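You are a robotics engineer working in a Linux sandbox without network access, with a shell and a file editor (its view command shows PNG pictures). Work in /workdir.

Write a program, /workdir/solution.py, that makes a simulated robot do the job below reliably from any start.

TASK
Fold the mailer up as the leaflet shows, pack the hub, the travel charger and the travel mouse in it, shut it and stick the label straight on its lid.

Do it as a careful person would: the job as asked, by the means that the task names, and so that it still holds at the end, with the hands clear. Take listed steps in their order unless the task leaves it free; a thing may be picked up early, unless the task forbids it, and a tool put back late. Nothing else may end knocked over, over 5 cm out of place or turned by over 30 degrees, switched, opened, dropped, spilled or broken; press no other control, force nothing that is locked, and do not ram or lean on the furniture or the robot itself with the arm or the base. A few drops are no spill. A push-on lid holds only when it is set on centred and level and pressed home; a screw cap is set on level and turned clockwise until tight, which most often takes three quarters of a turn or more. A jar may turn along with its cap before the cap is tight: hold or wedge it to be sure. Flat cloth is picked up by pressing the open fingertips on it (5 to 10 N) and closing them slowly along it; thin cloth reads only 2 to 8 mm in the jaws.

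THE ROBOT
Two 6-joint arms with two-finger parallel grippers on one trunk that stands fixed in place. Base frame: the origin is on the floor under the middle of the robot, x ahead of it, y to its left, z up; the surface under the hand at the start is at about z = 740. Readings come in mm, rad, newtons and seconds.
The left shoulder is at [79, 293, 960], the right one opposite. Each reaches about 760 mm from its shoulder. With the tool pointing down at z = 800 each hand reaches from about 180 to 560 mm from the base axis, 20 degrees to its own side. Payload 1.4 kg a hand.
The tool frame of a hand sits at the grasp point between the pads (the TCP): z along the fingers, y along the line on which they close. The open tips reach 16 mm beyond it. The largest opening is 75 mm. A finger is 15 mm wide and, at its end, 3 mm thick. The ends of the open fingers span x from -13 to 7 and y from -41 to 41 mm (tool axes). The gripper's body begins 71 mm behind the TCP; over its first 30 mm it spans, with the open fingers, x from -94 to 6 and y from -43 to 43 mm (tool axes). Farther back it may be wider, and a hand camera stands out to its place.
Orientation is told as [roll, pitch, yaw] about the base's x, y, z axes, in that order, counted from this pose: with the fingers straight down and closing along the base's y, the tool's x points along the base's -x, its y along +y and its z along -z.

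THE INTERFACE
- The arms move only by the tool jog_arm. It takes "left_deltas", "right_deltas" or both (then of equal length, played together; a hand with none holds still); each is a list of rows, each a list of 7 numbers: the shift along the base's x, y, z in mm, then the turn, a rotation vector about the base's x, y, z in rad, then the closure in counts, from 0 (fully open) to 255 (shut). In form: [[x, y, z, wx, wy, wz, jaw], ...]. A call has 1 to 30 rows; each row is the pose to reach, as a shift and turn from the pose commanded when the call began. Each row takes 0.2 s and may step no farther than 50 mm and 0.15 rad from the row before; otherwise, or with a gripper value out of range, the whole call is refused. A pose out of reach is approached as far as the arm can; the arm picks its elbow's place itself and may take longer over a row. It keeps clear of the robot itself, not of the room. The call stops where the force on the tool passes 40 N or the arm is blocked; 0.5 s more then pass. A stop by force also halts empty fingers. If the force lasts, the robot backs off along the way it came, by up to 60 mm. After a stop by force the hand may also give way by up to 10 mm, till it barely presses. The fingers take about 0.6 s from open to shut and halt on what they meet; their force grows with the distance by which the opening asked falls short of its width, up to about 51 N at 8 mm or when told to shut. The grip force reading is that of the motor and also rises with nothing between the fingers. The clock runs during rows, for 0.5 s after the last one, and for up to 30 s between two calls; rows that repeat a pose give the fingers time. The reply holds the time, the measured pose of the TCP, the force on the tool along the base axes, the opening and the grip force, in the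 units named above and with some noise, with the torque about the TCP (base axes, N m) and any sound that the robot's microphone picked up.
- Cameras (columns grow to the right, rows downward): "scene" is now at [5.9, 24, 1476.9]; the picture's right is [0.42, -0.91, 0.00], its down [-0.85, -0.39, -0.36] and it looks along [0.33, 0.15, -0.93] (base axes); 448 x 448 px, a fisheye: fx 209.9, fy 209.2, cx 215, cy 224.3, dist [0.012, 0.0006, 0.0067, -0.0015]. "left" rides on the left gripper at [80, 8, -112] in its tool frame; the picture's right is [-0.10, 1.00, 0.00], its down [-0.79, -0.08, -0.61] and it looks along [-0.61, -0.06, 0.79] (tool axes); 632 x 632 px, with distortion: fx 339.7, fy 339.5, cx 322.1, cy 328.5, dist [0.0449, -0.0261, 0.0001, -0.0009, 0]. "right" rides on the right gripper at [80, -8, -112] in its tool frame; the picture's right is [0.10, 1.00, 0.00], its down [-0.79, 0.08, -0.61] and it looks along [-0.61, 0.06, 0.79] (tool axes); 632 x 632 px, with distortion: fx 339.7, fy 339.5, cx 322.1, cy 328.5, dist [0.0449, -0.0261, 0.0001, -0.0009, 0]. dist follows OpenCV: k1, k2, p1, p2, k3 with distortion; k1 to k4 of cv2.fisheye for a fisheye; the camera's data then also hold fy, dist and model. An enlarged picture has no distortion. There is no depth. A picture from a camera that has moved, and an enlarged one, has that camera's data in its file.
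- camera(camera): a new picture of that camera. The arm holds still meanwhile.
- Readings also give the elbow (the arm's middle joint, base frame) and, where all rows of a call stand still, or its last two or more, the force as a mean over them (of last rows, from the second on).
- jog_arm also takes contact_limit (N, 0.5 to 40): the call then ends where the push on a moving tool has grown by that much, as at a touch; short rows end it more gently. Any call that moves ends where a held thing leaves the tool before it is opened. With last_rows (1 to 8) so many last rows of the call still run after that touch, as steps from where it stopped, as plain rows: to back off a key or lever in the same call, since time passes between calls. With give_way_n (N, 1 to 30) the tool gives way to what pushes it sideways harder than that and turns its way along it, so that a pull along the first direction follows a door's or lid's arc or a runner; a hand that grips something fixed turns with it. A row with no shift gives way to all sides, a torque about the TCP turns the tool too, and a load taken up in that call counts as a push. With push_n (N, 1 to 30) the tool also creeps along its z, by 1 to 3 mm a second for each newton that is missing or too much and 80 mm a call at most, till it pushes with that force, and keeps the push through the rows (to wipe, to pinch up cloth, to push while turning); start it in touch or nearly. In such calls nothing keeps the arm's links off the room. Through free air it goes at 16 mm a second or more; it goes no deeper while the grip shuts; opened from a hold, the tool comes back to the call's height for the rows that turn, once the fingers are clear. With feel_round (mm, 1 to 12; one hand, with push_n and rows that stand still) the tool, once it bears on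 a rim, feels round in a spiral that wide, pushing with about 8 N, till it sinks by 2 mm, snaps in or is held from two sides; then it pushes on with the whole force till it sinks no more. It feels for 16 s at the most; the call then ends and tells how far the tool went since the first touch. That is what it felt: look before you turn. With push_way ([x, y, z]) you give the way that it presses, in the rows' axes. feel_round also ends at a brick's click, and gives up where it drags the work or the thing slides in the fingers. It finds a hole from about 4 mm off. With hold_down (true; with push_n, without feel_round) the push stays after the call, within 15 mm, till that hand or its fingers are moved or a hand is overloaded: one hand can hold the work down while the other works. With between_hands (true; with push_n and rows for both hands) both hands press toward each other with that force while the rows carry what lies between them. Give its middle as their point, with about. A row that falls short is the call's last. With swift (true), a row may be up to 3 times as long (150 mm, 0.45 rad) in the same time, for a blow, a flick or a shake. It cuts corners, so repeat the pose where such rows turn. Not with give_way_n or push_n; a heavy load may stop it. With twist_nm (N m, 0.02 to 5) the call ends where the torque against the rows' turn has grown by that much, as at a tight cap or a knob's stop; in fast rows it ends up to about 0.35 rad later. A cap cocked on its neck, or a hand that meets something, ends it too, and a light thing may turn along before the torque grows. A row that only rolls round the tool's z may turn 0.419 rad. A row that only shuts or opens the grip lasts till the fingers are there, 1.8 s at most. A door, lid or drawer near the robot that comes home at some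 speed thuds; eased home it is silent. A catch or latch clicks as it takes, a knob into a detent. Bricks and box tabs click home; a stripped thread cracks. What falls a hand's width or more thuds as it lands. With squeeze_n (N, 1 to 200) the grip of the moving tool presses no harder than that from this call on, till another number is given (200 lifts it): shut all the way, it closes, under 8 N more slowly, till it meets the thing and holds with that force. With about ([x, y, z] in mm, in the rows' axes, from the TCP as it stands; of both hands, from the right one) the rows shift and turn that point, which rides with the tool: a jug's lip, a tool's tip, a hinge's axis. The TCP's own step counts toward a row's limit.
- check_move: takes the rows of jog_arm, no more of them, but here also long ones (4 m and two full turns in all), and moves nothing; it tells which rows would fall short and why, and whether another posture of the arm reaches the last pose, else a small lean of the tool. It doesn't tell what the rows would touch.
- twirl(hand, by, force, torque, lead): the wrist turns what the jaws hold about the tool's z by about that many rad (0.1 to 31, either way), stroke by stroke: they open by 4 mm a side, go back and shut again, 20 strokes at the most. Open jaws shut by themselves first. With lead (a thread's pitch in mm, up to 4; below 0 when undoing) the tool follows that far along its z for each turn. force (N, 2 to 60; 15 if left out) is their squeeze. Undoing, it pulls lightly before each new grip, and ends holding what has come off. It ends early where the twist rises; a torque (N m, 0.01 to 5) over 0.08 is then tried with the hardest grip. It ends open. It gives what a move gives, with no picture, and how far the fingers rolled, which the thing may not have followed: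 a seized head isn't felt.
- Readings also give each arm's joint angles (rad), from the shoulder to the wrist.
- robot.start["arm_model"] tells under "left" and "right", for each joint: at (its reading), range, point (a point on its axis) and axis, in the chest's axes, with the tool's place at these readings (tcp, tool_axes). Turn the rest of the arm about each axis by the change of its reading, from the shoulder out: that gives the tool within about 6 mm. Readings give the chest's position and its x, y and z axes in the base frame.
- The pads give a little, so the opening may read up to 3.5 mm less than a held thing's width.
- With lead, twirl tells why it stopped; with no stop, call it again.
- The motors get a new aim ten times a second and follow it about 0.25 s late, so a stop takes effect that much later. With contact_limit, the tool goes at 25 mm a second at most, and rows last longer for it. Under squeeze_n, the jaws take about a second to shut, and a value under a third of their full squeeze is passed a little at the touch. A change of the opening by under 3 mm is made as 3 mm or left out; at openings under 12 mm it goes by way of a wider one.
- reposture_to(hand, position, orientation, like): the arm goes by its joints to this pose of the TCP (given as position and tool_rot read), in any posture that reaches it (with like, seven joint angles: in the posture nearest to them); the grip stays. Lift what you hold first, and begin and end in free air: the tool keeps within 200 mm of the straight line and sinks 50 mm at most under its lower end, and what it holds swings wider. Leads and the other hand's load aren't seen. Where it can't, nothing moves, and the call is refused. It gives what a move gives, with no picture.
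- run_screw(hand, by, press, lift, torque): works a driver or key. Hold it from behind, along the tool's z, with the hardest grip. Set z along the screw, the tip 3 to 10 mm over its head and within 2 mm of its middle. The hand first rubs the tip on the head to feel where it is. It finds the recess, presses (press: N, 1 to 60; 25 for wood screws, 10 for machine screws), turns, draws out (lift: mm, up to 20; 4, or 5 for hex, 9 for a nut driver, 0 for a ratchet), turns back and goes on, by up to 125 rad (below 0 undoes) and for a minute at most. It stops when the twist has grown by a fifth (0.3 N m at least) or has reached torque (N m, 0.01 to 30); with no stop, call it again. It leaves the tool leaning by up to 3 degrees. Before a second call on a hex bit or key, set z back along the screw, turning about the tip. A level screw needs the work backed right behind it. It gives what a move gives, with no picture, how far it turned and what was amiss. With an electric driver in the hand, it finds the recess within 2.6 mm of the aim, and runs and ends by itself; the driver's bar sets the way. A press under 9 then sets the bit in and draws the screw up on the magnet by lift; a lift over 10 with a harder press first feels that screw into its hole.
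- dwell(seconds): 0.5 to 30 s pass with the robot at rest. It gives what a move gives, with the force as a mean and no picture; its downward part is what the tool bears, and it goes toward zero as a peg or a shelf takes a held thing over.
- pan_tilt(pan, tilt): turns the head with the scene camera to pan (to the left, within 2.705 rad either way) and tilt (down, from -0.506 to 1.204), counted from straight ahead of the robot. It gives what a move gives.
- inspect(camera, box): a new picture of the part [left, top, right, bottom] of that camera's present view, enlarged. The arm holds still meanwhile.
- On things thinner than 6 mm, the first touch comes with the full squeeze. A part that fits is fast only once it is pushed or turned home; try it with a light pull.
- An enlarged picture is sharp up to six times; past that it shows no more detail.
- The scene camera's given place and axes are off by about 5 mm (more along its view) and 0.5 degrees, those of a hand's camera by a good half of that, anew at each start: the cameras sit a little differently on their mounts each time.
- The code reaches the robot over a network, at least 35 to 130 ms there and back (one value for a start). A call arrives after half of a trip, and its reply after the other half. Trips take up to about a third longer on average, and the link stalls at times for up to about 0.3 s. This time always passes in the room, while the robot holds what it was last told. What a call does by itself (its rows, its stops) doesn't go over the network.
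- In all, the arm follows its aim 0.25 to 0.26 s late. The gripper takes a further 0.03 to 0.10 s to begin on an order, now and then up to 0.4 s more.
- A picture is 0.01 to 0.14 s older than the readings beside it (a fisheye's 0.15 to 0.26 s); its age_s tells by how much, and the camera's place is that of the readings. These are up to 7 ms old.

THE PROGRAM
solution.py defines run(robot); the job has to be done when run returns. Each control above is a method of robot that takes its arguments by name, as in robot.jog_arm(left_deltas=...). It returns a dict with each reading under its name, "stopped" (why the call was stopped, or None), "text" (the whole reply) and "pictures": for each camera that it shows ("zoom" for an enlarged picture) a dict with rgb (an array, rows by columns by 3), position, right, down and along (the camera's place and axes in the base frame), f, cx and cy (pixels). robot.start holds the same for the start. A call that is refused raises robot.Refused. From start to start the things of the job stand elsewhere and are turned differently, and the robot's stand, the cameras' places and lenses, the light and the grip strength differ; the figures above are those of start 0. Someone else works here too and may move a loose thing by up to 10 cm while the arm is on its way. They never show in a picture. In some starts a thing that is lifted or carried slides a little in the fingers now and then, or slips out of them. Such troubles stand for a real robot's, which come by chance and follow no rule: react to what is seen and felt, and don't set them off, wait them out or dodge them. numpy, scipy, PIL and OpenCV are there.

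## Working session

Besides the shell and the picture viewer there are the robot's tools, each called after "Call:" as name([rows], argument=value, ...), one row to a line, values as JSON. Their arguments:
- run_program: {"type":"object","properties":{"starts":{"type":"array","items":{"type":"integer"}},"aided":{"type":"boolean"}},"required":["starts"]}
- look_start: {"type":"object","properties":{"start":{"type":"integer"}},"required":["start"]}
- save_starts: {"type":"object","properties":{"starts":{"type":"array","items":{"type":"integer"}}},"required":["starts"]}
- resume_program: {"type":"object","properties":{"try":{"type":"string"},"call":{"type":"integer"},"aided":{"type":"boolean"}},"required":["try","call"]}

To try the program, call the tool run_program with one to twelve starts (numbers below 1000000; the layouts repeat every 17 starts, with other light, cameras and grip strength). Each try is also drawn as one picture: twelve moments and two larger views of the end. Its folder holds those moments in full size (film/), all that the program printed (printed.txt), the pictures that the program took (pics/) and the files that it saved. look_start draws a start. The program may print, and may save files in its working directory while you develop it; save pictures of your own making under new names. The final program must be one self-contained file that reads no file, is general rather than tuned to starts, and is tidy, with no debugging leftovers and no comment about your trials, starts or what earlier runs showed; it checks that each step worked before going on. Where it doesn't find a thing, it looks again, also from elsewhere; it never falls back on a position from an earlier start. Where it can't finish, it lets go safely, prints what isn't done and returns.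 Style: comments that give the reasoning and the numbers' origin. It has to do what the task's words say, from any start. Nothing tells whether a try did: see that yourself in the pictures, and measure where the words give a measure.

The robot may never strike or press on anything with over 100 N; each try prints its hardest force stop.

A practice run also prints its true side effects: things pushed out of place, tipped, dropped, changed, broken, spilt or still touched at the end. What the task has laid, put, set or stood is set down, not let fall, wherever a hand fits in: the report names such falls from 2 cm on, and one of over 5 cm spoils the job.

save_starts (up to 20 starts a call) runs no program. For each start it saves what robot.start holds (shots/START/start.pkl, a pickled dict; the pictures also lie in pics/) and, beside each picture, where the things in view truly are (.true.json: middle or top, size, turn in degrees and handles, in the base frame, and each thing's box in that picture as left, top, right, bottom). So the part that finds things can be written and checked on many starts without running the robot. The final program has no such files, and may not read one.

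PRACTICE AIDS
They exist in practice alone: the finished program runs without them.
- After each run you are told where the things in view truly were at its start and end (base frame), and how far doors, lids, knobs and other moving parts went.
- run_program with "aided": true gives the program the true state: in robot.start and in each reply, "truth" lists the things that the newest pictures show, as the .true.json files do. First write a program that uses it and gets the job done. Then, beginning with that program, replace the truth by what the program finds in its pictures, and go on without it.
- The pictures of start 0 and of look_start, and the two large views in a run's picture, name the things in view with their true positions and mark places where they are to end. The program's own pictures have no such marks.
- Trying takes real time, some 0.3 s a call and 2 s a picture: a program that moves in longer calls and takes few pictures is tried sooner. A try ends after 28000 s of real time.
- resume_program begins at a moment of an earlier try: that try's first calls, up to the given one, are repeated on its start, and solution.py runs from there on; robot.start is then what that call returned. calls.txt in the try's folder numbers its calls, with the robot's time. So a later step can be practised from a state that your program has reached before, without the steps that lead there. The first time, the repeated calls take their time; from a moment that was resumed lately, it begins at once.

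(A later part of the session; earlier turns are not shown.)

```bash
cd /workdir && cat src/e_move.py src/e_pack.py
```

```text
# ---------------------------------------------------------------- moving the mailer about

MIDDLE = np.array([[45.0, 0.0]])    # of the smallest circle round the flat blank
# Where a fingertip may press to drag the blank; the first 16 stay low when its back crease is bent.
DRAG_POINTS = np.array([(x, side * y) for x, y in [
    (30, 185), (-30, 185), (30, 130), (-30, 130), (-85, 122), (-85, 40), (0, 60), (85, 122), (180, 110), (245, 55),
    (170, 30)] for side in SIDES])
# Lines along a hand's edges, in its own frame: x from and to, y with shut fingers, z, and the share
# of the opening that adds to y. Fingers first, then their rail, the motors and the camera.
HAND_POINTS = np.array([(x, side * y, z, side * share) for side in SIDES for x0, x1, y, z, share in [
    (-5, 6, 3, 0, 0.5), (-30, 6, 10, -26, 0.5), (-52, 6, 19, -47, 0.5), (-93, 6, 24, -66, 0.5),
    (-93, 6, 24, -82, 0.5), (-82, -3, 43, -82, 0), (-82, -3, 43, -102, 0), (-82, -3, 15, -102, 0),
    (-92, -14, 24, -135, 0), (-78, -10, 28, -168, 0), (-78, -10, 28, -200, 0), (-78, -10, 28, -235, 0),
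    (72, 102, 20, -124, 0), (72, 102, 20, -154, 0)] for x in np.linspace(x0, x1, 2 + (x1 - x0) // 25)])
WALLS_SHAPE = np.array(rectangle(-65, 75, -223, 223), float)    # what the mailer covers with two walls up
BOX_SHAPE = np.array(rectangle(-60, 85, -140, 140), float)      # and with all four
USUAL_PLACE = np.array([355.0, -10.0, 0.0])     # of the mailer: both hands have the most play round it
OVERHANG = 18.0                     # of the floor at the table's edge, to tip the blank; it would fall at 110
NEAREST = 203.0                     # at about 197 the flat blank's front edge meets the robot's column
STATIONS = np.mgrid[325:426:10, -150:131:10, -25:11:5].reshape(3, -1).T.astype(float)    # what both can reach
# A place for a step, with its cost and the points through which the hands then pass.
Choice = namedtuple("Choice", "cost place points")


def hand_points(tip, opening):
    return carry(tip, HAND_POINTS[:, :3] + opening * np.outer(HAND_POINTS[:, 3], [0, 1, 0]))


def off_plate(tcp, opening):
    """How far a hand keeps from the plate that carries the arms. The robot judges that by the pose it reads."""
    x, _, z = hand_points(tcp @ TIP, opening).T
    return np.max([x - 158, z - 855, 790 - z], 0).min()


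def distances(taken):
    """For each cell of the map how far it is from the cells taken; negative within them."""
    outside, inside = (cv2.distanceTransform(np.uint8(part), cv2.DIST_L2, 5) for part in (taken == 0, taken > 0))
    return CELL * np.minimum(outside - inside, 500)


def hindrance(arm, target, opening, heights):
    """How many points of a hand would meet something at a pose; infinite if the arm can't take it."""
    joints, points = arm.posture(target), hand_points(target, opening)
    if joints is None or arm.leeway(joints) < 0.04 or off_plate(arm.chain(joints)[0], opening) < 12:
        return np.inf
    return np.sum(points[:, 2] - TABLE_Z < heights[cells(points)] - 1)


class Mover(Bench):
    """Moving the hands round the mailer, choosing places for it and dragging it there."""

    def in_room(self, vectors):
        """Shifts or forces that are given along the mailer's axes, along the robot's."""
        return np.asarray(vectors, float) @ self.box[:3, :3].T

    def spot(self, place, axes, point=(0, 0, 0)):
        """The pose of a hand that has a point of its own at a place; place and axes in the mailer's frame."""
        return self.box @ pose(np.asarray(place, float) - axes @ point, axes)

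    def lag(self, arm):
        """What a hand lacks to its aim, in the mailer's frame."""
        return (arm.aim - arm.tip)[:3, 3] @ self.box[:3, :3]

    def travel(self, targets):
        """Swing hands {arm: (pose, opening)} through the air to poses that are high over the table."""
        self.rise(*targets)
        postures = {arm: arm.posture(target) for arm, (target, _) in targets.items()}
        if any(joints is None for joints in postures.values()):
            raise Stuck("a place is out of reach")
        self.play({arm: arm.swing(joints, targets[arm][1]) for arm, joints in postures.items()})

    def stand_by(self, *arms):
        """Beside the mailer the hands hide little of it, and can turn any way."""
        self.travel({arm: (self.beside(arm), arm.opening) for arm in arms})

    def beside(self, arm):
        return pose([max(self.place[0] - 45, 300), self.place[1] + arm.side * 210, TABLE_Z + 110],
                    mirrored(arm.side, 0, 25, 90))

    def hop(self, targets, height=70.0):
        """Bring hands {arm: (pose, opening)} to poses by way of a height over the table."""
        plans = {}
        for arm, (target, opening) in targets.items():
            ends = [pose([0, 0, max(0, TABLE_Z + height - end[2, 3])]) @ end for end in (arm.aim, target)]
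            plans[arm] = arm.along([*ends, target], 180, opening=[arm.opening, opening, opening])
        self.play(plans)
        self.settle(*targets)

    def hold(self, arm, place, axes, force=22.0, height=70.0):
        """Pin the card to the table under the shut fingers, so that friction holds it against half that force."""
        target = self.spot([*place, CARD], axes)
        self.hop({arm: (pose(20 * UP) @ target, 0)}, height)
        self.move(arm, [target, target], 40, [(0, 0, 0), -force * UP])

    def unhold(self, *arms):
        self.play({arm: arm.along([arm.tip, pose(30 * UP) @ arm.tip], 80) for arm in arms})

    def withdraw(self):
        """Let go of whatever the hands touch, draw them out the way that their fingers point, and park them."""
        for arm in self.arms.values():
            with suppress(Stuck):
                if arm.opening == 0 and arm.gap > 20:       # goods are set down first
                    self.move(arm, [pose((TABLE_Z + 4 - arm.tip[2, 3]) * UP) @ arm.tip], 25, contact_limit=8)
            with suppress(Stuck):
                self.move(arm, [arm.tip] * 3, opening=min(arm.gap + 14, FULL_OPENING), squeeze_n=200)
                self.move(arm, [arm.aim @ pose([0, 0, -50])])
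        self.park(*self.arms.values())

    def insist(self, step, tries=4):
        """Do a step; where it goes wrong, let go, see how the mailer lies, and begin it again."""
        for _ in range(tries - 1):
            try:
                return step()
            except Stuck as trouble:
                print(f"Trying again, as {trouble}.")
                trace(self, "trouble", trouble, *self.arms.values())
            with suppress(Stuck):
                self.withdraw()
                if self.ground is not None:
                    self.locate()
        return step()

    def rehearse(self, step, place):
        """Go through step(job) in the mind, with the mailer at a place.

        Returns a cost for coming near a joint's limit or the robot's plate, the points that the
        hands pass, and the moments {side: (joints, push, opening)} of the whole step."""
        twin, moves, moments = copy.copy(self), [], []
        twin.place, twin.arms = np.array(place), {side: copy.copy(arm) for side, arm in self.arms.items()}

        def play(plans, **_):
            for i in range(max(len(plan) for plan in plans.values())):
                for arm in (arm for arm in plans if i < len(plans[arm])):
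                    moves.append((arm, *plans[arm][i]))
                    arm.joints, arm.push, arm.opening = plans[arm][i]
                    arm.goal = arm.joints
                moments.append({side: (arm.goal, arm.push, arm.opening) for side, arm in twin.arms.items()})
            return "heard: click, click"
        twin.play = play
        twin.settle = twin.rest = twin.survey = twin.expect = twin.sight = lambda *_: True
        twin.slip = lambda *_: None
        try:
            twin.stand_by(*twin.arms.values())
            del moves[:], moments[:-1]
            step(twin)
        except Stuck:
            return np.inf, None, None
        leeway = min(arm.leeway(joints) for arm, joints, _, _ in moves)
        plate = min(off_plate(arm.asked(joints, push), opening) for arm, joints, push, opening in moves)
        points = np.concatenate([hand_points(arm.tip_at(joints), opening) for arm, joints, _, opening in moves])
        return 3000 * max(0, 0.05 - leeway) + 3 * max(0, 14 - plate) ** 2, points, moments

    def clashes(self, moments):
        """In how many of the moments the robot would hold one arm off the other. Only it knows that, so it is asked."""
        steps = [{arm: (pose([0, -4 * side, 0]) @ arm.asked(*moment[side][:2]), moment[side][2])    # 8 mm to spare
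                  for side, arm in self.arms.items()} for moment in moments[::2]]
        close, count = [step for step in steps if apart(*(to for to, _ in step.values()))[0] < 260], 0
        for i in range(0, len(close), 20):
            rows = {arm.name + "_deltas": [arm.row(*step[arm]) for step in steps[:1] + close[i:i + 20]]
                    for arm in self.arms.values()}
            short = re.search(r"row ([\d, ]+)\(.*other arm", self.robot.check_move(**rows)["text"])
            count += 2 * len(short[1].split(",")) if short else 0
        return count

    def station(self, step, shape, before, places=STATIONS):
        """Choose where the mailer, which covers a shape, is to lie for a step."""
        # Costs count as mm off the usual place. Having to move the mailer at all counts 50.
        cost = np.linalg.norm((places - USUAL_PLACE) * [1.5, 1, 3], axis=1)
        cost += 50 * np.any(places != before, 1)
        cost += 1e4 * (placed(places, PANELS["floor"][3])[..., 0].min(1) < self.edge - OVERHANG - 1)
        for first in places[np.argsort(cost)]:
            if (points := self.rehearse(step, first)[1]) is not None:
                break
        else:
            return Choice(np.inf, before, None)
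        # The hands take the same room round the mailer wherever it lies. They are to keep 14 mm off other things.
        points = np.unique(6 * np.round(carry(invert(on_table(*first)), points) / 6), axis=0)
        points = np.r_[points, edge_points(shape, 25)[0]]
        for height in (LOW, TALL):
            room, low = distances(self.heights >= height), points[points[:, 2] < height]
            cost += [12 * max(0, 14 - room[cells(placed(place, low))].min()) for place in places]
        best, guess = Choice(np.inf, before, None), np.zeros(len(places))
        for _ in range(200):
            i = np.argmin(cost + guess)
            if cost[i] + guess[i] >= best.cost:
                break
            lack, points, moments = self.rehearse(step, places[i])
            if cost[i] + lack < best.cost and (count := self.clashes(moments)):
                lack += 60 + 5 * count
            best = min(best, Choice(cost[i] + lack, places[i], points), key=lambda choice: choice.cost)
            # Places near a poor one are likely to be poor too.
            guess = np.maximum(guess, min(lack, 200) * np.exp(-np.sum(((places - places[i]) / [15, 25, 8]) ** 2, 1)))
            guess[i] = np.inf
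        return best

    def expect(self, worked, trouble):
        if not worked:
            raise Stuck(trouble)

    def route(self, start, goal):
        """Places, one drag apart, by which the flat blank gets to a goal without touching what has to stay."""
        room, turned = distances(self.heights), shift(start, goal)[2]
        rim = edge_points(OUTLINE, 40)[0][:, :2] - MIDDLE
        ends = placed([start, goal], MIDDLE)[:, 0]
        # A way leads by one stop, and the blank turns before it, at it or after it.
        stops = grid(np.arange(self.edge + 130, 500, 20), np.arange(-200, 201, 20), 0).reshape(-1, 3)[:, :2]
        ways = [np.c_[[ends[0], stop, stop, ends[1]], start[2] + turned * np.array([0, *shares, 1])]
                for stop in [ends[1], *stops] for shares in ((1, 1), (0.5, 0.5), (0, 0), (0, 1), (0.25, 0.75))]

        def cost(way):
            gaps = room[cells(placed(np.linspace(way[:-1], way[1:], 10), rim))].min(-1)
            lengths = np.linalg.norm(np.diff(way, axis=0) * [1, 1, 3], axis=1)
            return lengths @ (1 + np.mean(np.maximum(0, 25 - gaps) ** 2, 0) / 40) + 30 * np.count_nonzero(lengths > 1)
        way, places = min(ways, key=cost), []
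        for a, b in zip(way, way[1:]):
            count = int(np.ceil(max(abs(b - a) / [200, 200, 40]) - 0.02))
            places += [np.r_[placed(a + (b - a) * (i + 1) / count, -MIDDLE)[0], a[2] + (b - a)[2] * (i + 1) / count]
                       for i in range(count)]
        return places

    def drag_way(self, arm, tracks, top, other):
        """The poses of a hand along the track farthest out on its side that it can follow, clear of the other's way."""
        heights = self.heights_but()
        for track in sorted(tracks, key=lambda track: -min(arm.side * track[:, 1])):
            out = track - arm.points[0, :2]
            # Beyond 400 mm from its shoulder a hand has to lean outward.
            lean = np.interp(np.linalg.norm(out, axis=1).max(), [380, 620], [0, 45])
            for twist in ((30, 65) if top == CARD else (-35,)) if track[:, 0].min() > self.edge + 12 else ():
                axes = hand(bearing(out[3]) - arm.side * twist, lean, bearing(out[3]))
                way = [pose([*point, TABLE_Z + top], axes) for point in track]
                tried = [way[0], way[3], way[5], pose(100 * UP) @ way[0], pose(30 * UP) @ way[5]]
                if (all(cdist(hand_points(a, 0), hand_points(b, 0)).min() > 35 for a, b in zip(way, other))
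                        and not any(hindrance(arm, at, 0, heights) for at in tried)):
                    return way
        raise Stuck("the mailer is out of reach")

    def drag(self, goal, points, top=CARD):
        """Drag the mailer to a place under two fingertips, which press on two of the points."""
        tracks = placed(np.linspace(self.place, self.place + shift(self.place, goal), 6), points)
        # A fingertip creeps over the card by 2 mm and a sixth of its way, so it starts that much behind.
        tracks += (tracks - tracks.mean(0)) * (0.17 + 2 / (np.linalg.norm(tracks[5] - tracks[0], axis=1)[:, None] + 1))
        ways, way = {}, []
        for arm in self.arms.values():
            ways[arm] = way = self.drag_way(arm, tracks.swapaxes(0, 1), top, way)
        self.travel({arm: (pose(100 * UP) @ way[0], 0) for arm, way in ways.items()})
        self.hop({arm: (pose(25 * UP) @ way[0], 0) for arm, way in ways.items()})
        self.play({arm: arm.along(way[:1] * 2, 50, [(0, 0, 0), -8 * UP]) for arm, way in ways.items()})
        # The push is right only at the height where the card stopped the finger.
        slips = {arm: arm.tip[:3, 3] - way[0][:3, 3] for arm, way in ways.items()}
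        ways = {arm: pose(slips[arm] * UP) @ way for arm, way in ways.items()}
        # The table's friction takes 3 N; what the soft arms still lag is then made up.
        pulls = {arm: 3 * unit(np.diff(way, axis=0)[:, :3, 3]) - 8 * UP for arm, way in ways.items()}
        with suppress(Stuck):           # a drag that ends early is seen by the caller's look
            self.play({arm: arm.along(way[1:], 80, pulls[arm]) for arm, way in ways.items()})
            for _ in range(4):
                lags = {arm: (way[-1][:3, 3] + slips[arm] - arm.tip[:3, 3]) * [1, 1, 0] for arm, way in ways.items()}
                if max(map(np.linalg.norm, lags.values())) < 2 or "out of reach" in self.play(
                        {arm: arm.along([pose(lag) @ arm.aim], 40, arm.push) for arm, lag in lags.items()}):
                    break
        self.unhold(*ways)
        self.place = np.array(goal, float)
        self.park(*ways)

    def slide(self, goal, near_enough):
        """Bring the blank to a place, looking after each drag where it has got to."""
        places = self.route(self.place, goal)
        for _ in range(len(places) + 6):
            if len(places) <= 1 and np.all(abs(shift(self.place, goal)) < near_enough):
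                return
            self.drag(places.pop(0) if places else goal, DRAG_POINTS[:16] if self.folds else DRAG_POINTS)
            if self.locate() > 40:
                places = self.route(self.place, goal)
            trace(self, "dragged", self.place, goal)
        raise Stuck("the blank doesn't slide to its place")


# ---------------------------------------------------------------- the goods

# For each thing: the hand that packs it, that hand's lean along it and roll about it, its heading in the
# box, and the places where it passes the rim, lands and stays. Lean and roll keep the hand off the upright
# lid. All three end toward the back, as the tuck flap needs 3 mm inside the front wall.
Berth = namedtuple("Berth", "side lean roll heading entry landing place")
BERTHS = {
    "hub": Berth(LEFT, 22, 18, -90, (12, -26), (32, -42), (33, -42)),
    "travel charger": Berth(RIGHT, 20, 0, 0, (-14, -40), (-27, -43), (-18, -43)),
    "travel mouse": Berth(LEFT, 32, 0, 0, (0, 42), (0, 46), (2, 46))}
GRIP_HEIGHT = 3.0                   # of the fingers' lowest corner over what a thing lies on


def grasp(name, place, lean, skew=0.0, roll=0.0):
    """The pose of a hand that holds a thing across its width, leant along it and rolled about it."""
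    height = GRIP_HEIGHT + 6 * sin(lean) + (LOOKS[name][1] + 16) / 2 * abs(sin(roll))
    return on_table(*place) @ pose([0, 0, height], about(UP, skew) @ about([1, 0, 0], roll) @ hand(0, lean))


def above(target):
    """From here the hand's camera sees a thing between the open fingers."""
    return pose(25 * UP) @ target @ pose([0, 0, -45])


class Packer(Mover):
    """Taking the goods up and setting them down."""

    def choose_grasp(self, name, place, packing):
        """(cost, arm, the thing's place with the heading that the hand takes, lean, skew, roll)."""
        heights, best = self.heights_but(name), (np.inf,)
        if packing:
            ways = [(0, BERTHS[name].side, BERTHS[name].lean, 0, 0)]
        else:
            # Far things can only be taken askew or rolled; they then turn as the jaws shut.
            skews = (0, 20, -20, 35, -35) if name == "hub" else (0, 15, -15)
            rolls = (0,) if name == "travel mouse" else (0, 10, -10)        # a raised finger slips off its dome
            ways = sorted((abs(lean - 20) / 5 + abs(skew) / 2 + abs(roll) + 60 * (side != BERTHS[name].side),
                           side, lean, skew, roll)
                          for side in SIDES for lean in (0, 20, 40) for skew in skews for roll in rolls)
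        for cost, side, *way in ways:
            for flip in (0, 180) if cost < best[0] else ():
                arm, turned = self.arms[side], place + [0, 0, flip]
                target = grasp(name, turned, *way)
                total = cost + 25 * (hindrance(arm, target, LOOKS[name][1] + 4, heights)
                                     + hindrance(arm, above(target), FULL_OPENING, heights))
                if total < best[0]:
                    best = (total, arm, turned, *way)
        return best

    def sight(self, arm, name):
        """Look at a thing with the hand's camera and correct its place. Returns False if it has been moved away."""
        picture, place = self.look_from(arm), self.things[name]
        ground = table_colour(picture, footprint(name, place, 22 + LOOKS[name][2] * 0.8))
        spots = place[:2] + np.mgrid[-24:25:4, -24:25:4].reshape(2, -1).T
        score, found = find_thing(picture, ground, LOOKS[name], spots, HAND_LENIENCE)
        trace(self, "sight", picture, name, score, None if found is None else found - place)
        if score < LIKELY or np.linalg.norm(found[:2] - place[:2]) > 22:
            return False
        # A small difference may come from the slanted view, so the head's view still counts for a third. A large
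        # one is the error of an arm at full stretch, which its own camera shares, so that is followed.
        off = np.r_[found[:2] - place[:2], wrap(found[2] - place[2], 180)]
        self.things[name] = place + off - np.clip(0.35 * off, -2, 2)
        return True

    def holds(self, arm, name):
        return -8 < arm.gap - LOOKS[name][1] < 8

    def pick(self, name, packing):
        """Take a thing up. Returns the hand and its lean, or None if that didn't work."""
        cost, *choice = self.choose_grasp(name, self.things[name], packing)
        self.expect(cost < np.inf, f"the {name} is out of reach")
        arm, place, lean, skew, roll = choice
        view = above(grasp(name, place, lean, skew, roll))
        joints = arm.posture(view)
        self.rise(arm)
        self.play({arm: arm.swing(arm.solve(pose(35 * UP) @ view, joints)[0], FULL_OPENING)})
        plan = arm.swing(joints)
        self.play({arm: plan + plan[-1:] * 2})
        self.settle(arm)
        if not self.sight(arm, name):
            return None
        place = np.r_[self.things[name][:2], place[2] + wrap(self.things[name][2] - place[2], 180)]
        target, opening = grasp(name, place, lean, skew, roll), min(FULL_OPENING, LOOKS[name][1] + 18 + abs(skew) / 2)
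        # Of the 9 mm that each finger has to spare, 4 are given up to keep off a near neighbour.
        room = distances(self.heights_but(name))[cells(carry(target, np.outer(SIDES, [0, opening / 2, 0])))].clip(4, 16)
        target = target @ pose([0, (room[0] - room[1]) / 3, 0])
        self.move(arm, [pose(30 * UP) @ target], 70, opening=opening)
        if self.lower(arm, target):
            self.move(arm, [target] * 6, opening=0, squeeze_n=25)
            trace(self, "gripped", arm)
            if self.holds(arm, name):
                self.move(arm, [pose(12 * UP) @ target, pose(25 * UP) @ target @ pose([0, 0, -25])], 70)
            if self.holds(arm, name):
                return arm, lean
        self.release(arm, opening, pose(35 * UP) @ target, above(target))
        return None

    def lower(self, arm, target):
        """Go down the last bit to a pose. Returns False where the thing, slid in the fingers, lands early."""
        for height in (7, 0):
            self.move(arm, [pose(height * UP) @ target], 40)
            if arm.tip[2, 3] - arm.aim[2, 3] > 6:
                self.move(arm, [arm.tip], 40)
                return False
        return True

    def release(self, arm, opening, *away):
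        self.move(arm, [arm.aim] * 3, opening=min(opening, FULL_OPENING), squeeze_n=200)
        self.move(arm, away, 100)

    def set_aside(self, name, needed):
        """Put a thing down outside the cells needed, turned so that it can be taken for packing."""
        for _ in range(4):
            place = self.things[name]
            if not np.any(needed & patch(footprint(name, place))) and self.choose_grasp(name, place, True)[0] < 30:
                return
            held = self.pick(name, False)
            if held:
                arm, lean = held
                self.things[name] = self.free_spot(name, arm, lean, needed)
                target = grasp(name, self.things[name], lean)
                self.bring(arm, target)
                self.move(arm, [pose(14 * UP) @ target], 70)
                self.lower(arm, target)
                self.release(arm, LOOKS[name][1] + 16, pose(30 * UP) @ target)
            self.seek(name)
            if held and np.linalg.norm(self.things[name][:2] - target[:2, 3]) < 15 and arm.side == BERTHS[name].side:
                return

    def bring(self, arm, target):
        """Carry a thing to above a pose, no higher than what stands on the way asks for."""
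        low = [arm.tip_at(step[0])[:3, 3] for step in arm.swing(arm.posture(pose(45 * UP) @ target))]
        height = max(45, 5 + cv2.dilate(self.heights, disc(50))[cells(low[2:-2] or low)].max())
        self.rise(arm, height=height + GRIP_HEIGHT)
        self.play({arm: arm.swing(arm.solve(pose(height * UP) @ target, arm.posture(pose(45 * UP) @ target))[0])})

    def free_spot(self, name, arm, lean, needed):
        packer, heights = self.arms[BERTHS[name].side], self.heights_but(name)
        spots = self.spots[0][::5]
        out = spots - packer.points[0, :2]
        places = np.concatenate([np.c_[spots, bearing(out.T) + turned] for turned in (0, 40, -40)])
        corners = placed(places, edge_points(footprint(name, (0, 0, 0)), 20)[0])
        room = np.min([distances(needed)[cells(corners)] - 12, distances(heights)[cells(corners)] - 30,
                       corners[..., 0] - self.edge - 25], axis=(0, 2))
        cost = np.linalg.norm(places[:, :2] - self.things[name][:2], axis=1) + 20 * np.maximum(0, -room)
        reach = np.linalg.norm(places[:, :2] - arm.points[0, :2], axis=1)
        for place in places[np.argsort(cost + 1000 * (reach > 530))]:
            target = grasp(name, place, lean)
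            if self.choose_grasp(name, place, True)[0] == 0 and not any(
                    hindrance(arm, at, FULL_OPENING, heights) for at in (target, pose(45 * UP) @ target)):
                return place
        raise Stuck(f"there is no room to put the {name} aside")

    def filled(self):
        """The area of what isn't card in the box, as far as the head sees over the front wall."""
        self.park(*self.arms.values())
        self.survey("lid")
        points = carry(self.box, grid(np.arange(-34, 51, 2), np.arange(-88, 89, 2), 19)).reshape(-1, 3)
        picture = self.look(points)
        return 4 * np.sum(picture.sample(brownness(picture, self.ground), points) <= 0)

    def pack(self, name):
        """Bring a thing in over the side wall and set it on the tray's floor; if it gets lost, find it again."""
        berth, arm, before = BERTHS[name], self.arms[BERTHS[name].side], self.filled()

        def at(x, y, z):
            tilted = pose([x, y, CARD + z + LOOKS[name][1] / 2 * sin(berth.roll)],
                          about(UP, berth.heading) @ about([1, 0, 0], berth.roll))
            return self.box @ tilted @ invert(on_table(0, 0, 0)) @ grasp(name, (0, 0, 0), berth.lean)
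        for _ in range(5):
            self.set_aside(name, patch(placed(self.place, rectangle(-110, 110, -170, 170))))
            if self.pick(name, True):
                self.bring(arm, at(0, arm.side * 230, -CARD))
                self.survey("lid")
                over, entry = at(-20, berth.entry[1], 70), at(*berth.entry, 62)
                self.move(arm, [at(0, arm.side * 200, 70), at(-20, arm.side * 150, 70), over, entry], 120)
                self.settle(arm)
                trace(self, "over", arm)
                if self.holds(arm, name):
                    self.move(arm, [at(*berth.entry, 40), at(*berth.landing, 26), at(*berth.landing, 14)], 40)
                    if self.lower(arm, at(*berth.landing, 0)):
                        self.move(arm, [at(*berth.place, 0)], 30)
                    trace(self, "down", arm)
                    self.release(arm, arm.gap + 9, at(*berth.place, 26), entry, pose(20 * UP) @ over)
                self.stand_by(arm)
            # The least that shows of a thing is the charger's 2000 square mm.
            if self.filled() > before + 900:
                del self.things[name]
                return
            self.seek(name)
        raise Stuck(f"the {name} doesn't get into the box")
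```

```bash
cd /workdir && cat src/f_fold.py
```

```text
# ---------------------------------------------------------------- the tray
# A crease takes about 2 N at a panel's edge. Held bent for some seconds, it springs back to 0.6 of
# that bend; so each wall and flap is bent to about 140 degrees in order to stand by itself.
# Places are in the mailer's frame and follow from its measures. The hands' yaws and leans are those
# at which their bodies and cameras clear the panels, the table and each other.

FORWARD = PANELS["front"][2]        # from the lid toward the front wall
WORK_Y = 40.0                       # where a hand works on the front wall: near the holder's line, or the blank turns


def folded(panel, point, folds, flat="floor"):
    """Where the folds put a point of the flat blank while one panel stays on the table."""
    frames = panel_frames(np.eye(4), folds)
    return carry(invert(frames[flat]) @ frames[panel], point)


def hook(edge, way, tilt, depth, lean, opening):
    """The step that puts the outer fingertip a depth past the edge of a panel which stands at a tilt."""
    slant = min(lean, 90 - tilt)        # the pad bears on the edge, or the tip on the face
    return edge - depth * (way * sin(slant) + UP * cos(slant)), lean, opening


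def across(way, tilt, force):
    """A force square to a tilted panel, folding it further."""
    return force * (UP * cos(tilt) - way * sin(tilt))


def rolled(side):
    """The folds of a finished side wall."""
    return {("outer", side): 90, ("rim", side): 80, ("inner", side): 100,
            ("front ear", side): 90, ("back ear", side): 90}


def under_tuck(side, back, lid, inboard=20.0):
    """The step that has a hand's shut fingers under the tuck flap, from its side."""
    # While the flap is low it rides on the fingers' slanting edge, well above their ends.
    below = np.interp(back + lid, [0, 60, 90, 110], [25, 17, 8, 3])
    return (folded("tuck", [242, side * (TUCK_Y - inboard), -below], {"back": back, "lid": lid}),
            mirrored(side, np.interp(back, [50, 110], [-10, 60]), np.interp(back, [80, 140], [50, 30]),
                     np.interp(back, [20, 70], [68, 90])))


class Folder(Packer):
    """Steps 1 to 5 of the leaflet. One hand works while the other holds the mailer."""

    def lead(self, arm, way, axes, steps, speed=70.0, push=(0, 0, 0)):
        """Lead the fingertip that is outermost along a way through steps (place, lean against the way, opening)."""
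        pad = np.array([0, np.sign(axes[:, 1] @ way) / 2, 0])
        poses = [self.spot(place, about(np.cross(UP, way), lean) @ axes, gap * pad) for place, lean, gap in steps]
        return self.move(arm, poses, speed, self.in_room(push), [step[2] for step in steps])

    def stroke(self, arm, steps, speed=100.0, push=(0, 0, 0)):
        """Lead the shut fingers' ends through steps (place, axes)."""
        return self.move(arm, [self.spot(*step) for step in steps], speed, self.in_room(push), 0)

    def has_card(self, arm):
        return 1.2 < arm.gap < 4.5      # the pads give, so card reads 2.1 to 2.7

    def let_go(self, arm, opening=30, away=(0, 0, 55)):
        """Stop pushing, open the jaws, draw the hand away and bring it beside the mailer."""
        here = arm.tip
        self.move(arm, [here] * 3 + [pose(self.in_room(away)) @ here], 120, opening=[arm.opening] + [opening] * 3)
        self.move(arm, [self.beside(arm)], 200)

    # ------------------------------------------------------------ front and back walls

    def lever(self, arm):
        """How far beyond the table's edge the robot's plate lets a fingertip press on the blank, and that pose."""
        # Over an edge that lies right under the plate, the hand reaches in flatter.
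        lean, toward = (np.interp(self.edge, [160, 195], ends) for ends in ((48, 38), (168, 145)))
        axes = mirrored(arm.side, 85, lean, toward)
        joints = arm.posture(pose([self.edge + 20, self.place[1], TABLE_Z], axes))
        for beyond in range(30, 3, -1):
            target = pose([self.edge - beyond, self.place[1] + arm.side * 60, TABLE_Z + CARD], axes)
            joints = arm.solve(target, arm.goal if joints is None else joints)[0]
            if off_plate(arm.asked(joints, np.zeros(3)), 0) > 3:
                break
        return beyond, target

    def prise(self, side):
        """No finger gets under flat card. So tip the blank over the table's edge, put one under its
        raised end, and bend the back crease with that."""
        arm, holder, outward = self.arms[side], self.arms[-side], np.interp(self.place[0], [250, 330], [5, 17])
        axes = mirrored(side, -outward, 52, 90 - outward)

        def under(back, lid=0.0, inboard=25.0):
            # The jaws stay open: on the lower finger's pad the card doesn't slide off sideways.
            place = folded("tuck", [234, side * (TUCK_Y - inboard), -22], {"back": back, "lid": lid})
            return self.spot(place, axes, (0, side * FULL_OPENING / 2, 0))
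        # A tilt of one in four is enough; at one in two the blank slides. A short lever is pressed
        # harder, and the blank then comes to rest against the underside of the hand.
        beyond, lever = self.lever(holder)
        lever = pose(-beyond / 4 * UP) @ lever
        self.stand_by(holder, arm)
        self.hop({holder: (pose([40, 0, 28]) @ lever, 0)}, 45)
        self.move(holder, [pose([5, 0, 6 + beyond / 4]) @ lever], 60)
        self.move(holder, [lever] * 2, 30, [(0, 0, 0), -np.interp(beyond, [8, 25], [18, 1.5]) * UP])
        trace(self, "tipped", holder)
        self.move(arm, [pose(80 * UP) @ under(15, 0, -45), under(15, 0, -20), under(15)], 150, opening=FULL_OPENING)
        trace(self, "under", arm)
        self.move(holder, [lever, pose([10, 0, 15]) @ lever, pose([45, 0, 45]) @ lever], 50)
        toward = np.interp(self.edge, [150, 250], [125, 95])
        self.hold(holder, (22, -side * 40), mirrored(-side, 90, 30, toward), 14, 45)
        self.move(arm, [under(30, 3), under(44, 8)], 120)
        self.rest(2)
        trace(self, "prised", arm)
        self.folds = {"floor": 0, "back": 18, "lid": 6}
        self.survey("back")
        bent, self.folds = self.folds["back"] > 14, {"floor": 4, "back": 14}
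        self.move(arm, [under(28, 2), under(12), under(12, 0, -40)], 120)
        self.unhold(holder)
        self.expect(bent, "the back crease didn't bend")

    def crease_front(self, arm):
        """With the back wall held down the floor stands off the table, and a finger gets under the front wall."""
        axes, down = mirrored(arm.side, 90), hand(0, 22, 0)[:, 2]

        def at(reach, back, front, depth=0.0):
            return folded("front", [-FLOOR_X - reach, arm.side * WORK_Y, depth], {"back": back, "front": front}, "back")
        steps = [(at(WALL + 8, 0, 0) + 70 * UP, 10, 70), (at(WALL + 7, 0, 0) + 5 * UP, 22, 70)]
        self.lead(arm, FORWARD, axes, steps, 120)
        trace(self, "under", arm)
        # Floor and wall rise as one, till they are steep enough for the hand to grip the wall.
        steps = [(at(WALL - max(0, 6 - back / 7), back, 0) + depth * down, 22, opening)
                 for back, depth, opening in [(6, 12, 60), (20, 15, 50), (35, 16, 40), (50, 18, 30), (66, 19, 20)]]
        self.lead(arm, FORWARD, axes, steps, 90)
        self.lead(arm, FORWARD, axes, [(at(38, 66, 0, CARD / 2), 24, 0)] * 3)
        trace(self, "gripped", arm)
        self.expect(self.has_card(arm), "the front wall isn't in the jaws")
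        # The wall stays steep in the jaws while the floor goes back down, so the crease between them bends.
        steps = [(at(38, back, tilt - back, CARD / 2), 90 - tilt, 0)
                 for back, tilt in [(50, 72), (33, 82), (16, 95), (0, 110)]]
        self.lead(arm, FORWARD, axes, steps, 70, np.outer([1, 2, 3, 4], -UP))
        self.folds = {**self.folds, "front": 80}
        # The wrist turns no farther, so the outer finger alone pushes on.
        steps = [(at(reach, 0, front), lean, opening) for reach, front, lean, opening in [
            (39, 110, -20, 10), (41, 112, -18, 24), (43, 122, -12, 24), (43, 132, -10, 24), (43, 142, -10, 24)]]
        self.lead(arm, FORWARD, axes, steps, 40, [(3, 0, -3), (5, 0, -2.5), (5, 0, -3), (4.5, 0, -4), (4.5, 0, -8)])
        # It must rest at 85 degrees or more, or its ears keep the side walls from latching. Beyond 136 degrees
        # they bear on the flat side walls, which takes this much force, counted from where the finger truly is.
        for push in [(6, 0, -14), (8, 0, -21), (8, 0, -24)]:
            self.move(arm, [pose(-self.lag(arm) * UP) @ arm.aim], 40, self.in_room(push))
            trace(self, "over", arm)
        self.rest(9)
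        self.lead(arm, FORWARD, axes, [(at(42, 5, 110), 5, 40), (at(35, 10, 60), 18, 75)])
        trace(self, "free", arm)

    def hold_side(self, arm):
        """Hold the blank down by the end of a side wall, out of the way of the back wall's ear."""
        self.hold(arm, (10, arm.side * 195), mirrored(arm.side, 60, 38, 90), height=30)

    def raise_lid(self, arm):
        """Bend the back crease further by lifting the floor, then put the floor down: the lid now hangs in the air."""
        holder, axes, y = self.arms[-arm.side], mirrored(arm.side, 90), arm.side * WORK_Y

        def floor(back, depth, lean):
            return hook(folded("floor", [-FLOOR_X, y, 0], {"back": back}, "back"), FORWARD, back, depth, lean, 75)

        def wall(back, front, depth=CARD / 2):
            return folded("front", [-FLOOR_X - 35, y, depth], {"back": back, "front": front}, "back")
        steps = [((-72, y, 90), 10, 75), ((-72, y, 50), 18, 75), ((-68.5, y, 4), 20, 75)]
        self.lead(arm, FORWARD, axes, steps, 110)
        angles = (10, 25, 40, 55, 68)
        self.lead(arm, FORWARD, axes, [floor(back, 14, 20) for back in angles], 100,
                  [across(FORWARD, back, 1.5) for back in angles])
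        self.rest(4)
        trace(self, "cranked", arm)
        self.lead(arm, FORWARD, axes, [floor(30, 10, 15), (wall(30, 75, -25), -12, 60)], 100)
        self.lead(arm, FORWARD, axes, [(wall(30, 74), -14, 0)] * 3)
        trace(self, "gripped", arm)
        self.expect(self.has_card(arm), "the front wall isn't in the jaws")
        aside = self.spot([60, holder.side * 190, 90], mirrored(holder.side, 60, 25, 90))
        self.move(holder, [holder.tip, pose(25 * UP) @ holder.tip, aside], 150)
        self.lead(arm, FORWARD, axes, [(wall(15, 80), -5, 0), (wall(0, 85), 5, 0)], 40, [(0, 0, 0), -3 * UP])
        self.folds = {"front": 85, "back": 22}
        self.hold_side(holder)
        self.lead(arm, FORWARD, axes, [(wall(0, 85, -15), 5, 30), (wall(0, 85, -15) + 60 * UP, 5, 30)], 120)
        trace(self, "lid up", arm)

    def crease_back(self, arm):
        """Sweep the lid's end up and over. The back crease has the longest lever, so it is the one that gives."""
        def steps(*angles):
            return [under_tuck(arm.side, *pair) for pair in angles]
        beside, axes = under_tuck(arm.side, 14, 0, -22)
        self.stroke(arm, [((0, arm.side * 150, 150), mirrored(arm.side, 20, 30, 70)),
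                          (beside + [-10, arm.side * 25, 80], axes), (beside, axes), *steps((14, 0))], 170)
        self.stroke(arm, steps((30, 3), (45, 8), (60, 12), (75, 15), (90, 16)), 150)
        self.stroke(arm, steps((107, 17), (124, 18), (139, 18)), 130, across(-FORWARD, 140, 1.2))
        self.rest(8)
        trace(self, "back over", arm)
        self.stroke(arm, steps((120, 14), (100, 9), (80, 3), (68, 0), (68, 0, -50)), 170)

    def raise_walls(self, side):
        """Step 2 of the leaflet, or what is left of it, with the hand of one side at work."""
        arm, holder = self.arms[side], self.arms[-side]
        self.stand_by(holder, arm)
        if "floor" in self.folds or not self.folds:     # the blank still rests on its lid
            self.hold(holder, (95, -side * 42), mirrored(-side, 60, 48, 110), height=50)
            if "front" not in self.folds:
                self.crease_front(arm)
            self.raise_lid(arm)
        else:
            self.hold_side(holder)
        self.crease_back(arm)
        self.unhold(holder)
        self.stand_by(arm, holder)
        self.folds = {"front": 85, "back": 82, "lid": 6}
        self.survey("lid")
        self.expect(self.folds["lid"] > -15, "the back wall doesn't stand")

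    # ------------------------------------------------------------ holding the mailer by a wall

    def take_along(self, arm, grip, goal):
        """Slide the mailer to a place by the wall that a hand grips, and press it on the table there."""
        for last in (False, False, True):
            self.move(arm, [grip], 80, -10 * UP)        # the table's friction then holds against 5 N
            self.survey("lid")
            start, held, way = self.place, invert(self.box) @ grip, shift(self.place, goal)
            if last or np.all(abs(way) < [6, 6, 3]):
                break
            self.place = start + way
            if way[1] * arm.side < -10:                 # the other hand makes room for the wing that comes toward it
                self.stand_by(self.arms[-arm.side])
            self.move(arm, [on_table(*(start + share * way)) @ held for share in np.linspace(0, 1, 5)], 80)
            grip = arm.aim
        self.expect(np.linalg.norm(self.lag(arm)[:2]) < 11, "something holds the mailer back")

    def back_grip(self, side, angle):
        return self.spot(folded("back", [FLOOR_X + 41, side * 78, CARD / 2], {"back": angle}),
                         about([0, 1, 0], 90 - angle) @ mirrored(side, -90, 46, 90))

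    def grip_back(self, arm, goal):
        """Take the back wall from the hand's own end, past its ear and the lid's wing, and bring it to a place."""
        target = self.back_grip(arm.side, 81)
        near = pose(self.in_room([5, 0, 0])) @ target
        beside = pose(self.in_room([0, arm.side * 100, 20])) @ near
        self.move(arm, [pose(40 * UP) @ beside, beside, near], 170, opening=66)
        self.settle(arm)
        self.move(arm, [target] * 4, 80, opening=[36, 0, 0, 0])
        self.expect(self.has_card(arm), "the back wall isn't in the jaws")
        self.take_along(arm, self.back_grip(arm.side, 87), goal)
        trace(self, "back gripped", arm)

    def grip_front(self, arm, goal):
        """Take the front wall from above, near the hand's own end, and bring it to a place."""
        target = self.spot([-FLOOR_X, arm.side * 60, 43], mirrored(arm.side, 90, 52, 90))
        self.hop({arm: (pose(35 * UP) @ target, 36)}, 90)
        self.move(arm, [target] * 4, 80, opening=[36, 0, 0, 0])
        self.expect(self.has_card(arm), "the front wall isn't in the jaws")
        self.take_along(arm, target, goal)
        trace(self, "front gripped", arm)

    # ------------------------------------------------------------ ears and side walls

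    def fold_ear(self, arm, wall):
        """Step 3 of the leaflet: sweep an ear into the tray with the shut fingers."""
        side, sign = arm.side, PANELS[wall][2][0]
        ear, axes = (wall + " ear", side), mirrored(side, -70, 33, 60)

        def step(angle, reach=40.0):
            return folded(ear, [sign * (FLOOR_X + 20), side * (EAR_Y + reach), -4], {wall: 86, ear: angle}), axes
        first = step(-35, 45)[0]        # bending the wall has pushed its ears backward
        outside = first + [0, side * 35, 0]
        self.stroke(arm, [(outside + 70 * UP, axes), (outside + 5 * UP, axes), (first, axes)], 170)
        angles = np.array([0, 30, 60, 90, 115, 142])
        pushes = 1.8 * np.c_[-sign * cos(angles), -side * sin(angles), 0 * angles]
        self.stroke(arm, [step(angle) for angle in angles], 70, pushes)
        self.rest(6)
        trace(self, "ear over", arm)
        through = np.linalg.norm(self.lag(arm)) < 12        # the crease alone holds the finger back by 7 mm at most
        self.stroke(arm, [step(100), step(55), (step(55)[0] + [0, side * 30, 70], axes)], 150)
        self.expect(through, f"a {wall} ear doesn't fold in")

    def right_front(self, arm):
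        """Folding an ear leaves the front wall leaning out: push it upright again."""
        side, axes = arm.side, mirrored(arm.side, 0, 25, 60)
        steps = [((-88, side * 70, 100), axes), ((-88, side * 70, 45), axes), ((-59, side * 70, 45), axes)]
        self.stroke(arm, steps[:1], 150)
        self.stroke(arm, steps[1:], 70, [(0, 0, 0), (2, 0, 0)])
        self.rest(3)
        trace(self, "righted", arm)
        self.stroke(arm, steps[1::-1], 100)

    def raise_side(self, arm, lifted):
        """Step 4: the holder goes to a lifted pose, so that the shut fingers get under the side wall, and raise it."""
        side, holder = arm.side, self.arms[-arm.side]
        out, held, axes = PANELS["outer", side][2], holder.aim, hand(0, 20)

        def at(y, z):
            return (-12, side * y, z), -44, 0

        def behind(outer):
            give = min(outer / 3, 10)   # of each of the two creases nearer to the finger
            folds = {("outer", side): outer, ("rim", side): give, ("inner", side): give}
            end = folded(("inner", side), [-12, side * SIDE_END, 0], folds)
            return hook(end, out, outer + 2 * give, 18, 30, 0)[0] + 2 * out, -44, 0
        self.lead(arm, -out, axes, [at(246, 100), at(246, 20)], 170)
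        self.move(holder, [pose(lifted[:3, 3], about(self.box[:3, 0], side * 5) @ lifted[:3, :3])], 60)
        trace(self, "lifted")
        self.lead(arm, -out, axes, [at(240, 5), at(212, 6), behind(20)], 80)
        self.move(holder, [held, held], 60, [(0, 0, 0), -10 * UP])
        self.lead(arm, -out, axes, [behind(outer) for outer in (35, 50, 65, 80)], 100)
        trace(self, "raised")

    def lies_flat(self, side):
        return self.folds.get(("outer", side), 0) < 40

    def roll_side(self, arm):
        """Step 5: roll the inner leaf over the ears with the upper finger, while the lower one backs the outer wall."""
        side, axes = arm.side, hand(0, 25)
        out = PANELS["outer", side][2]

        def face(tilt):
            folds = {("outer", side): 90, ("rim", side): tilt / 2 - 45, ("inner", side): tilt / 2 - 45}
            return folded(("inner", side), [-8, side * 207, -1], folds)
        # For each tilt of the leaf, the lean and the opening that keep the lower finger on the outer wall.
        steps = [(120, 44, 40), (140, 43, 60), (160, 40, 60), (185, 30, 56), (210, 14, 48), (228, 0, 40),
                 (238, -12, 38)]
        if not self.lies_flat(side):    # a wall that has sprung open again is met from the outside
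            steps = steps[2:]
            self.lead(arm, -out, axes, [(face(160) + 45 * out + height * UP, -40, 60) for height in (50, 0)], 150)
        # This is how it stands if it is let go before it has latched.
        self.folds = {**self.folds, **rolled(side), ("outer", side): 70, ("rim", side): 60, ("inner", side): 60}
        self.lead(arm, -out, axes, [(face(tilt), -lean, opening) for tilt, lean, opening in steps], 80,
                  [across(out, tilt, 2.5) * [1, tilt < 180, 1] for tilt, _, _ in steps])
        trace(self, "roll", arm)

    def latch_side(self, arm):
        """Squeeze the double wall shut and press it down, ever harder, till both its tabs click into the floor."""
        side, axes = arm.side, hand(0, 25)
        out = PANELS["outer", side][2]

        def squeeze(y, z, lean, tight):
            # The inner fingertip is at y and z. The outer pad is that much within the wall's outer upper edge.
            return (-8, side * y, z), lean, (FLOOR_Y + CARD / 2 - y) * cos(lean) + (WALL + 1 - z) * sin(lean) - tight
        # The hand leans so that its inner tip is ahead at the leaf's foot, where the tabs are.
        heard = self.lead(arm, -out, axes, [squeeze(75, 25, 24, 0)], 70)
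        heard += self.lead(arm, -out, axes, [squeeze(85, 31, 22, 1), squeeze(93, 34, 18, 1)], 25)
        for tight, force in ((4, 7), (6, 10), (9, 14)):
            heard += self.lead(arm, -out, axes, [squeeze(96, 34, 18, tight)] * 3, 25)
            trace(self, "squeezed", arm)
            heard += self.lead(arm, -out, axes, [squeeze(96, 28, 35, tight)] * 2, 40, -force * UP)
            trace(self, "down", arm)
            if heard.count("click") >= 2:
                break
            heard += self.lead(arm, -out, axes, [squeeze(93, 28, 35, -3)] * 2 + [squeeze(93, 34, 18, -2)], 60)
        self.lead(arm, -out, axes, [squeeze(84, 31, 30, -8)] * 2 + [((-8, side * 80, 70), 10, 45)], 100)
        trace(self, "pressed", arm)
        self.expect(heard.count("click") >= 2, "the side wall's tabs didn't click")
        self.let_go(arm, 45)

    def first_side(self, side, goal):
        """The lid's weight still pulls the back wall over, so it is that wall which the other hand holds upright."""
        arm, holder = self.arms[side], self.arms[-side]
        self.grip_back(holder, goal)
        if self.lies_flat(side):
            self.fold_ear(arm, "front")
            self.fold_ear(arm, "back")
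            self.right_front(arm)
            self.raise_side(arm, pose(self.in_room([0, -side * 9, 18])) @ self.back_grip(-side, 72))
        else:
            self.right_front(arm)
        self.roll_side(arm)
        self.latch_side(arm)
        self.let_go(holder, 60, (5, -side * 100, 40))
        self.folds = {**self.folds, "front": 88, "back": 87, **rolled(side)}
        self.survey("lid")

    def second_side(self, side, goal):
        """The first side keeps both walls upright now. The holder leaves before the wrists would meet."""
        arm, holder = self.arms[side], self.arms[-side]
        self.grip_front(holder, goal)
        if self.lies_flat(side):
            self.fold_ear(arm, "front")
            self.fold_ear(arm, "back")
            self.raise_side(arm, pose(14 * UP) @ holder.aim)
        self.roll_side(arm)
        self.let_go(holder)
        self.latch_side(arm)
        self.folds = {**self.folds, "front": 90, "back": 89, **rolled(side)}
        self.survey("lid")
```

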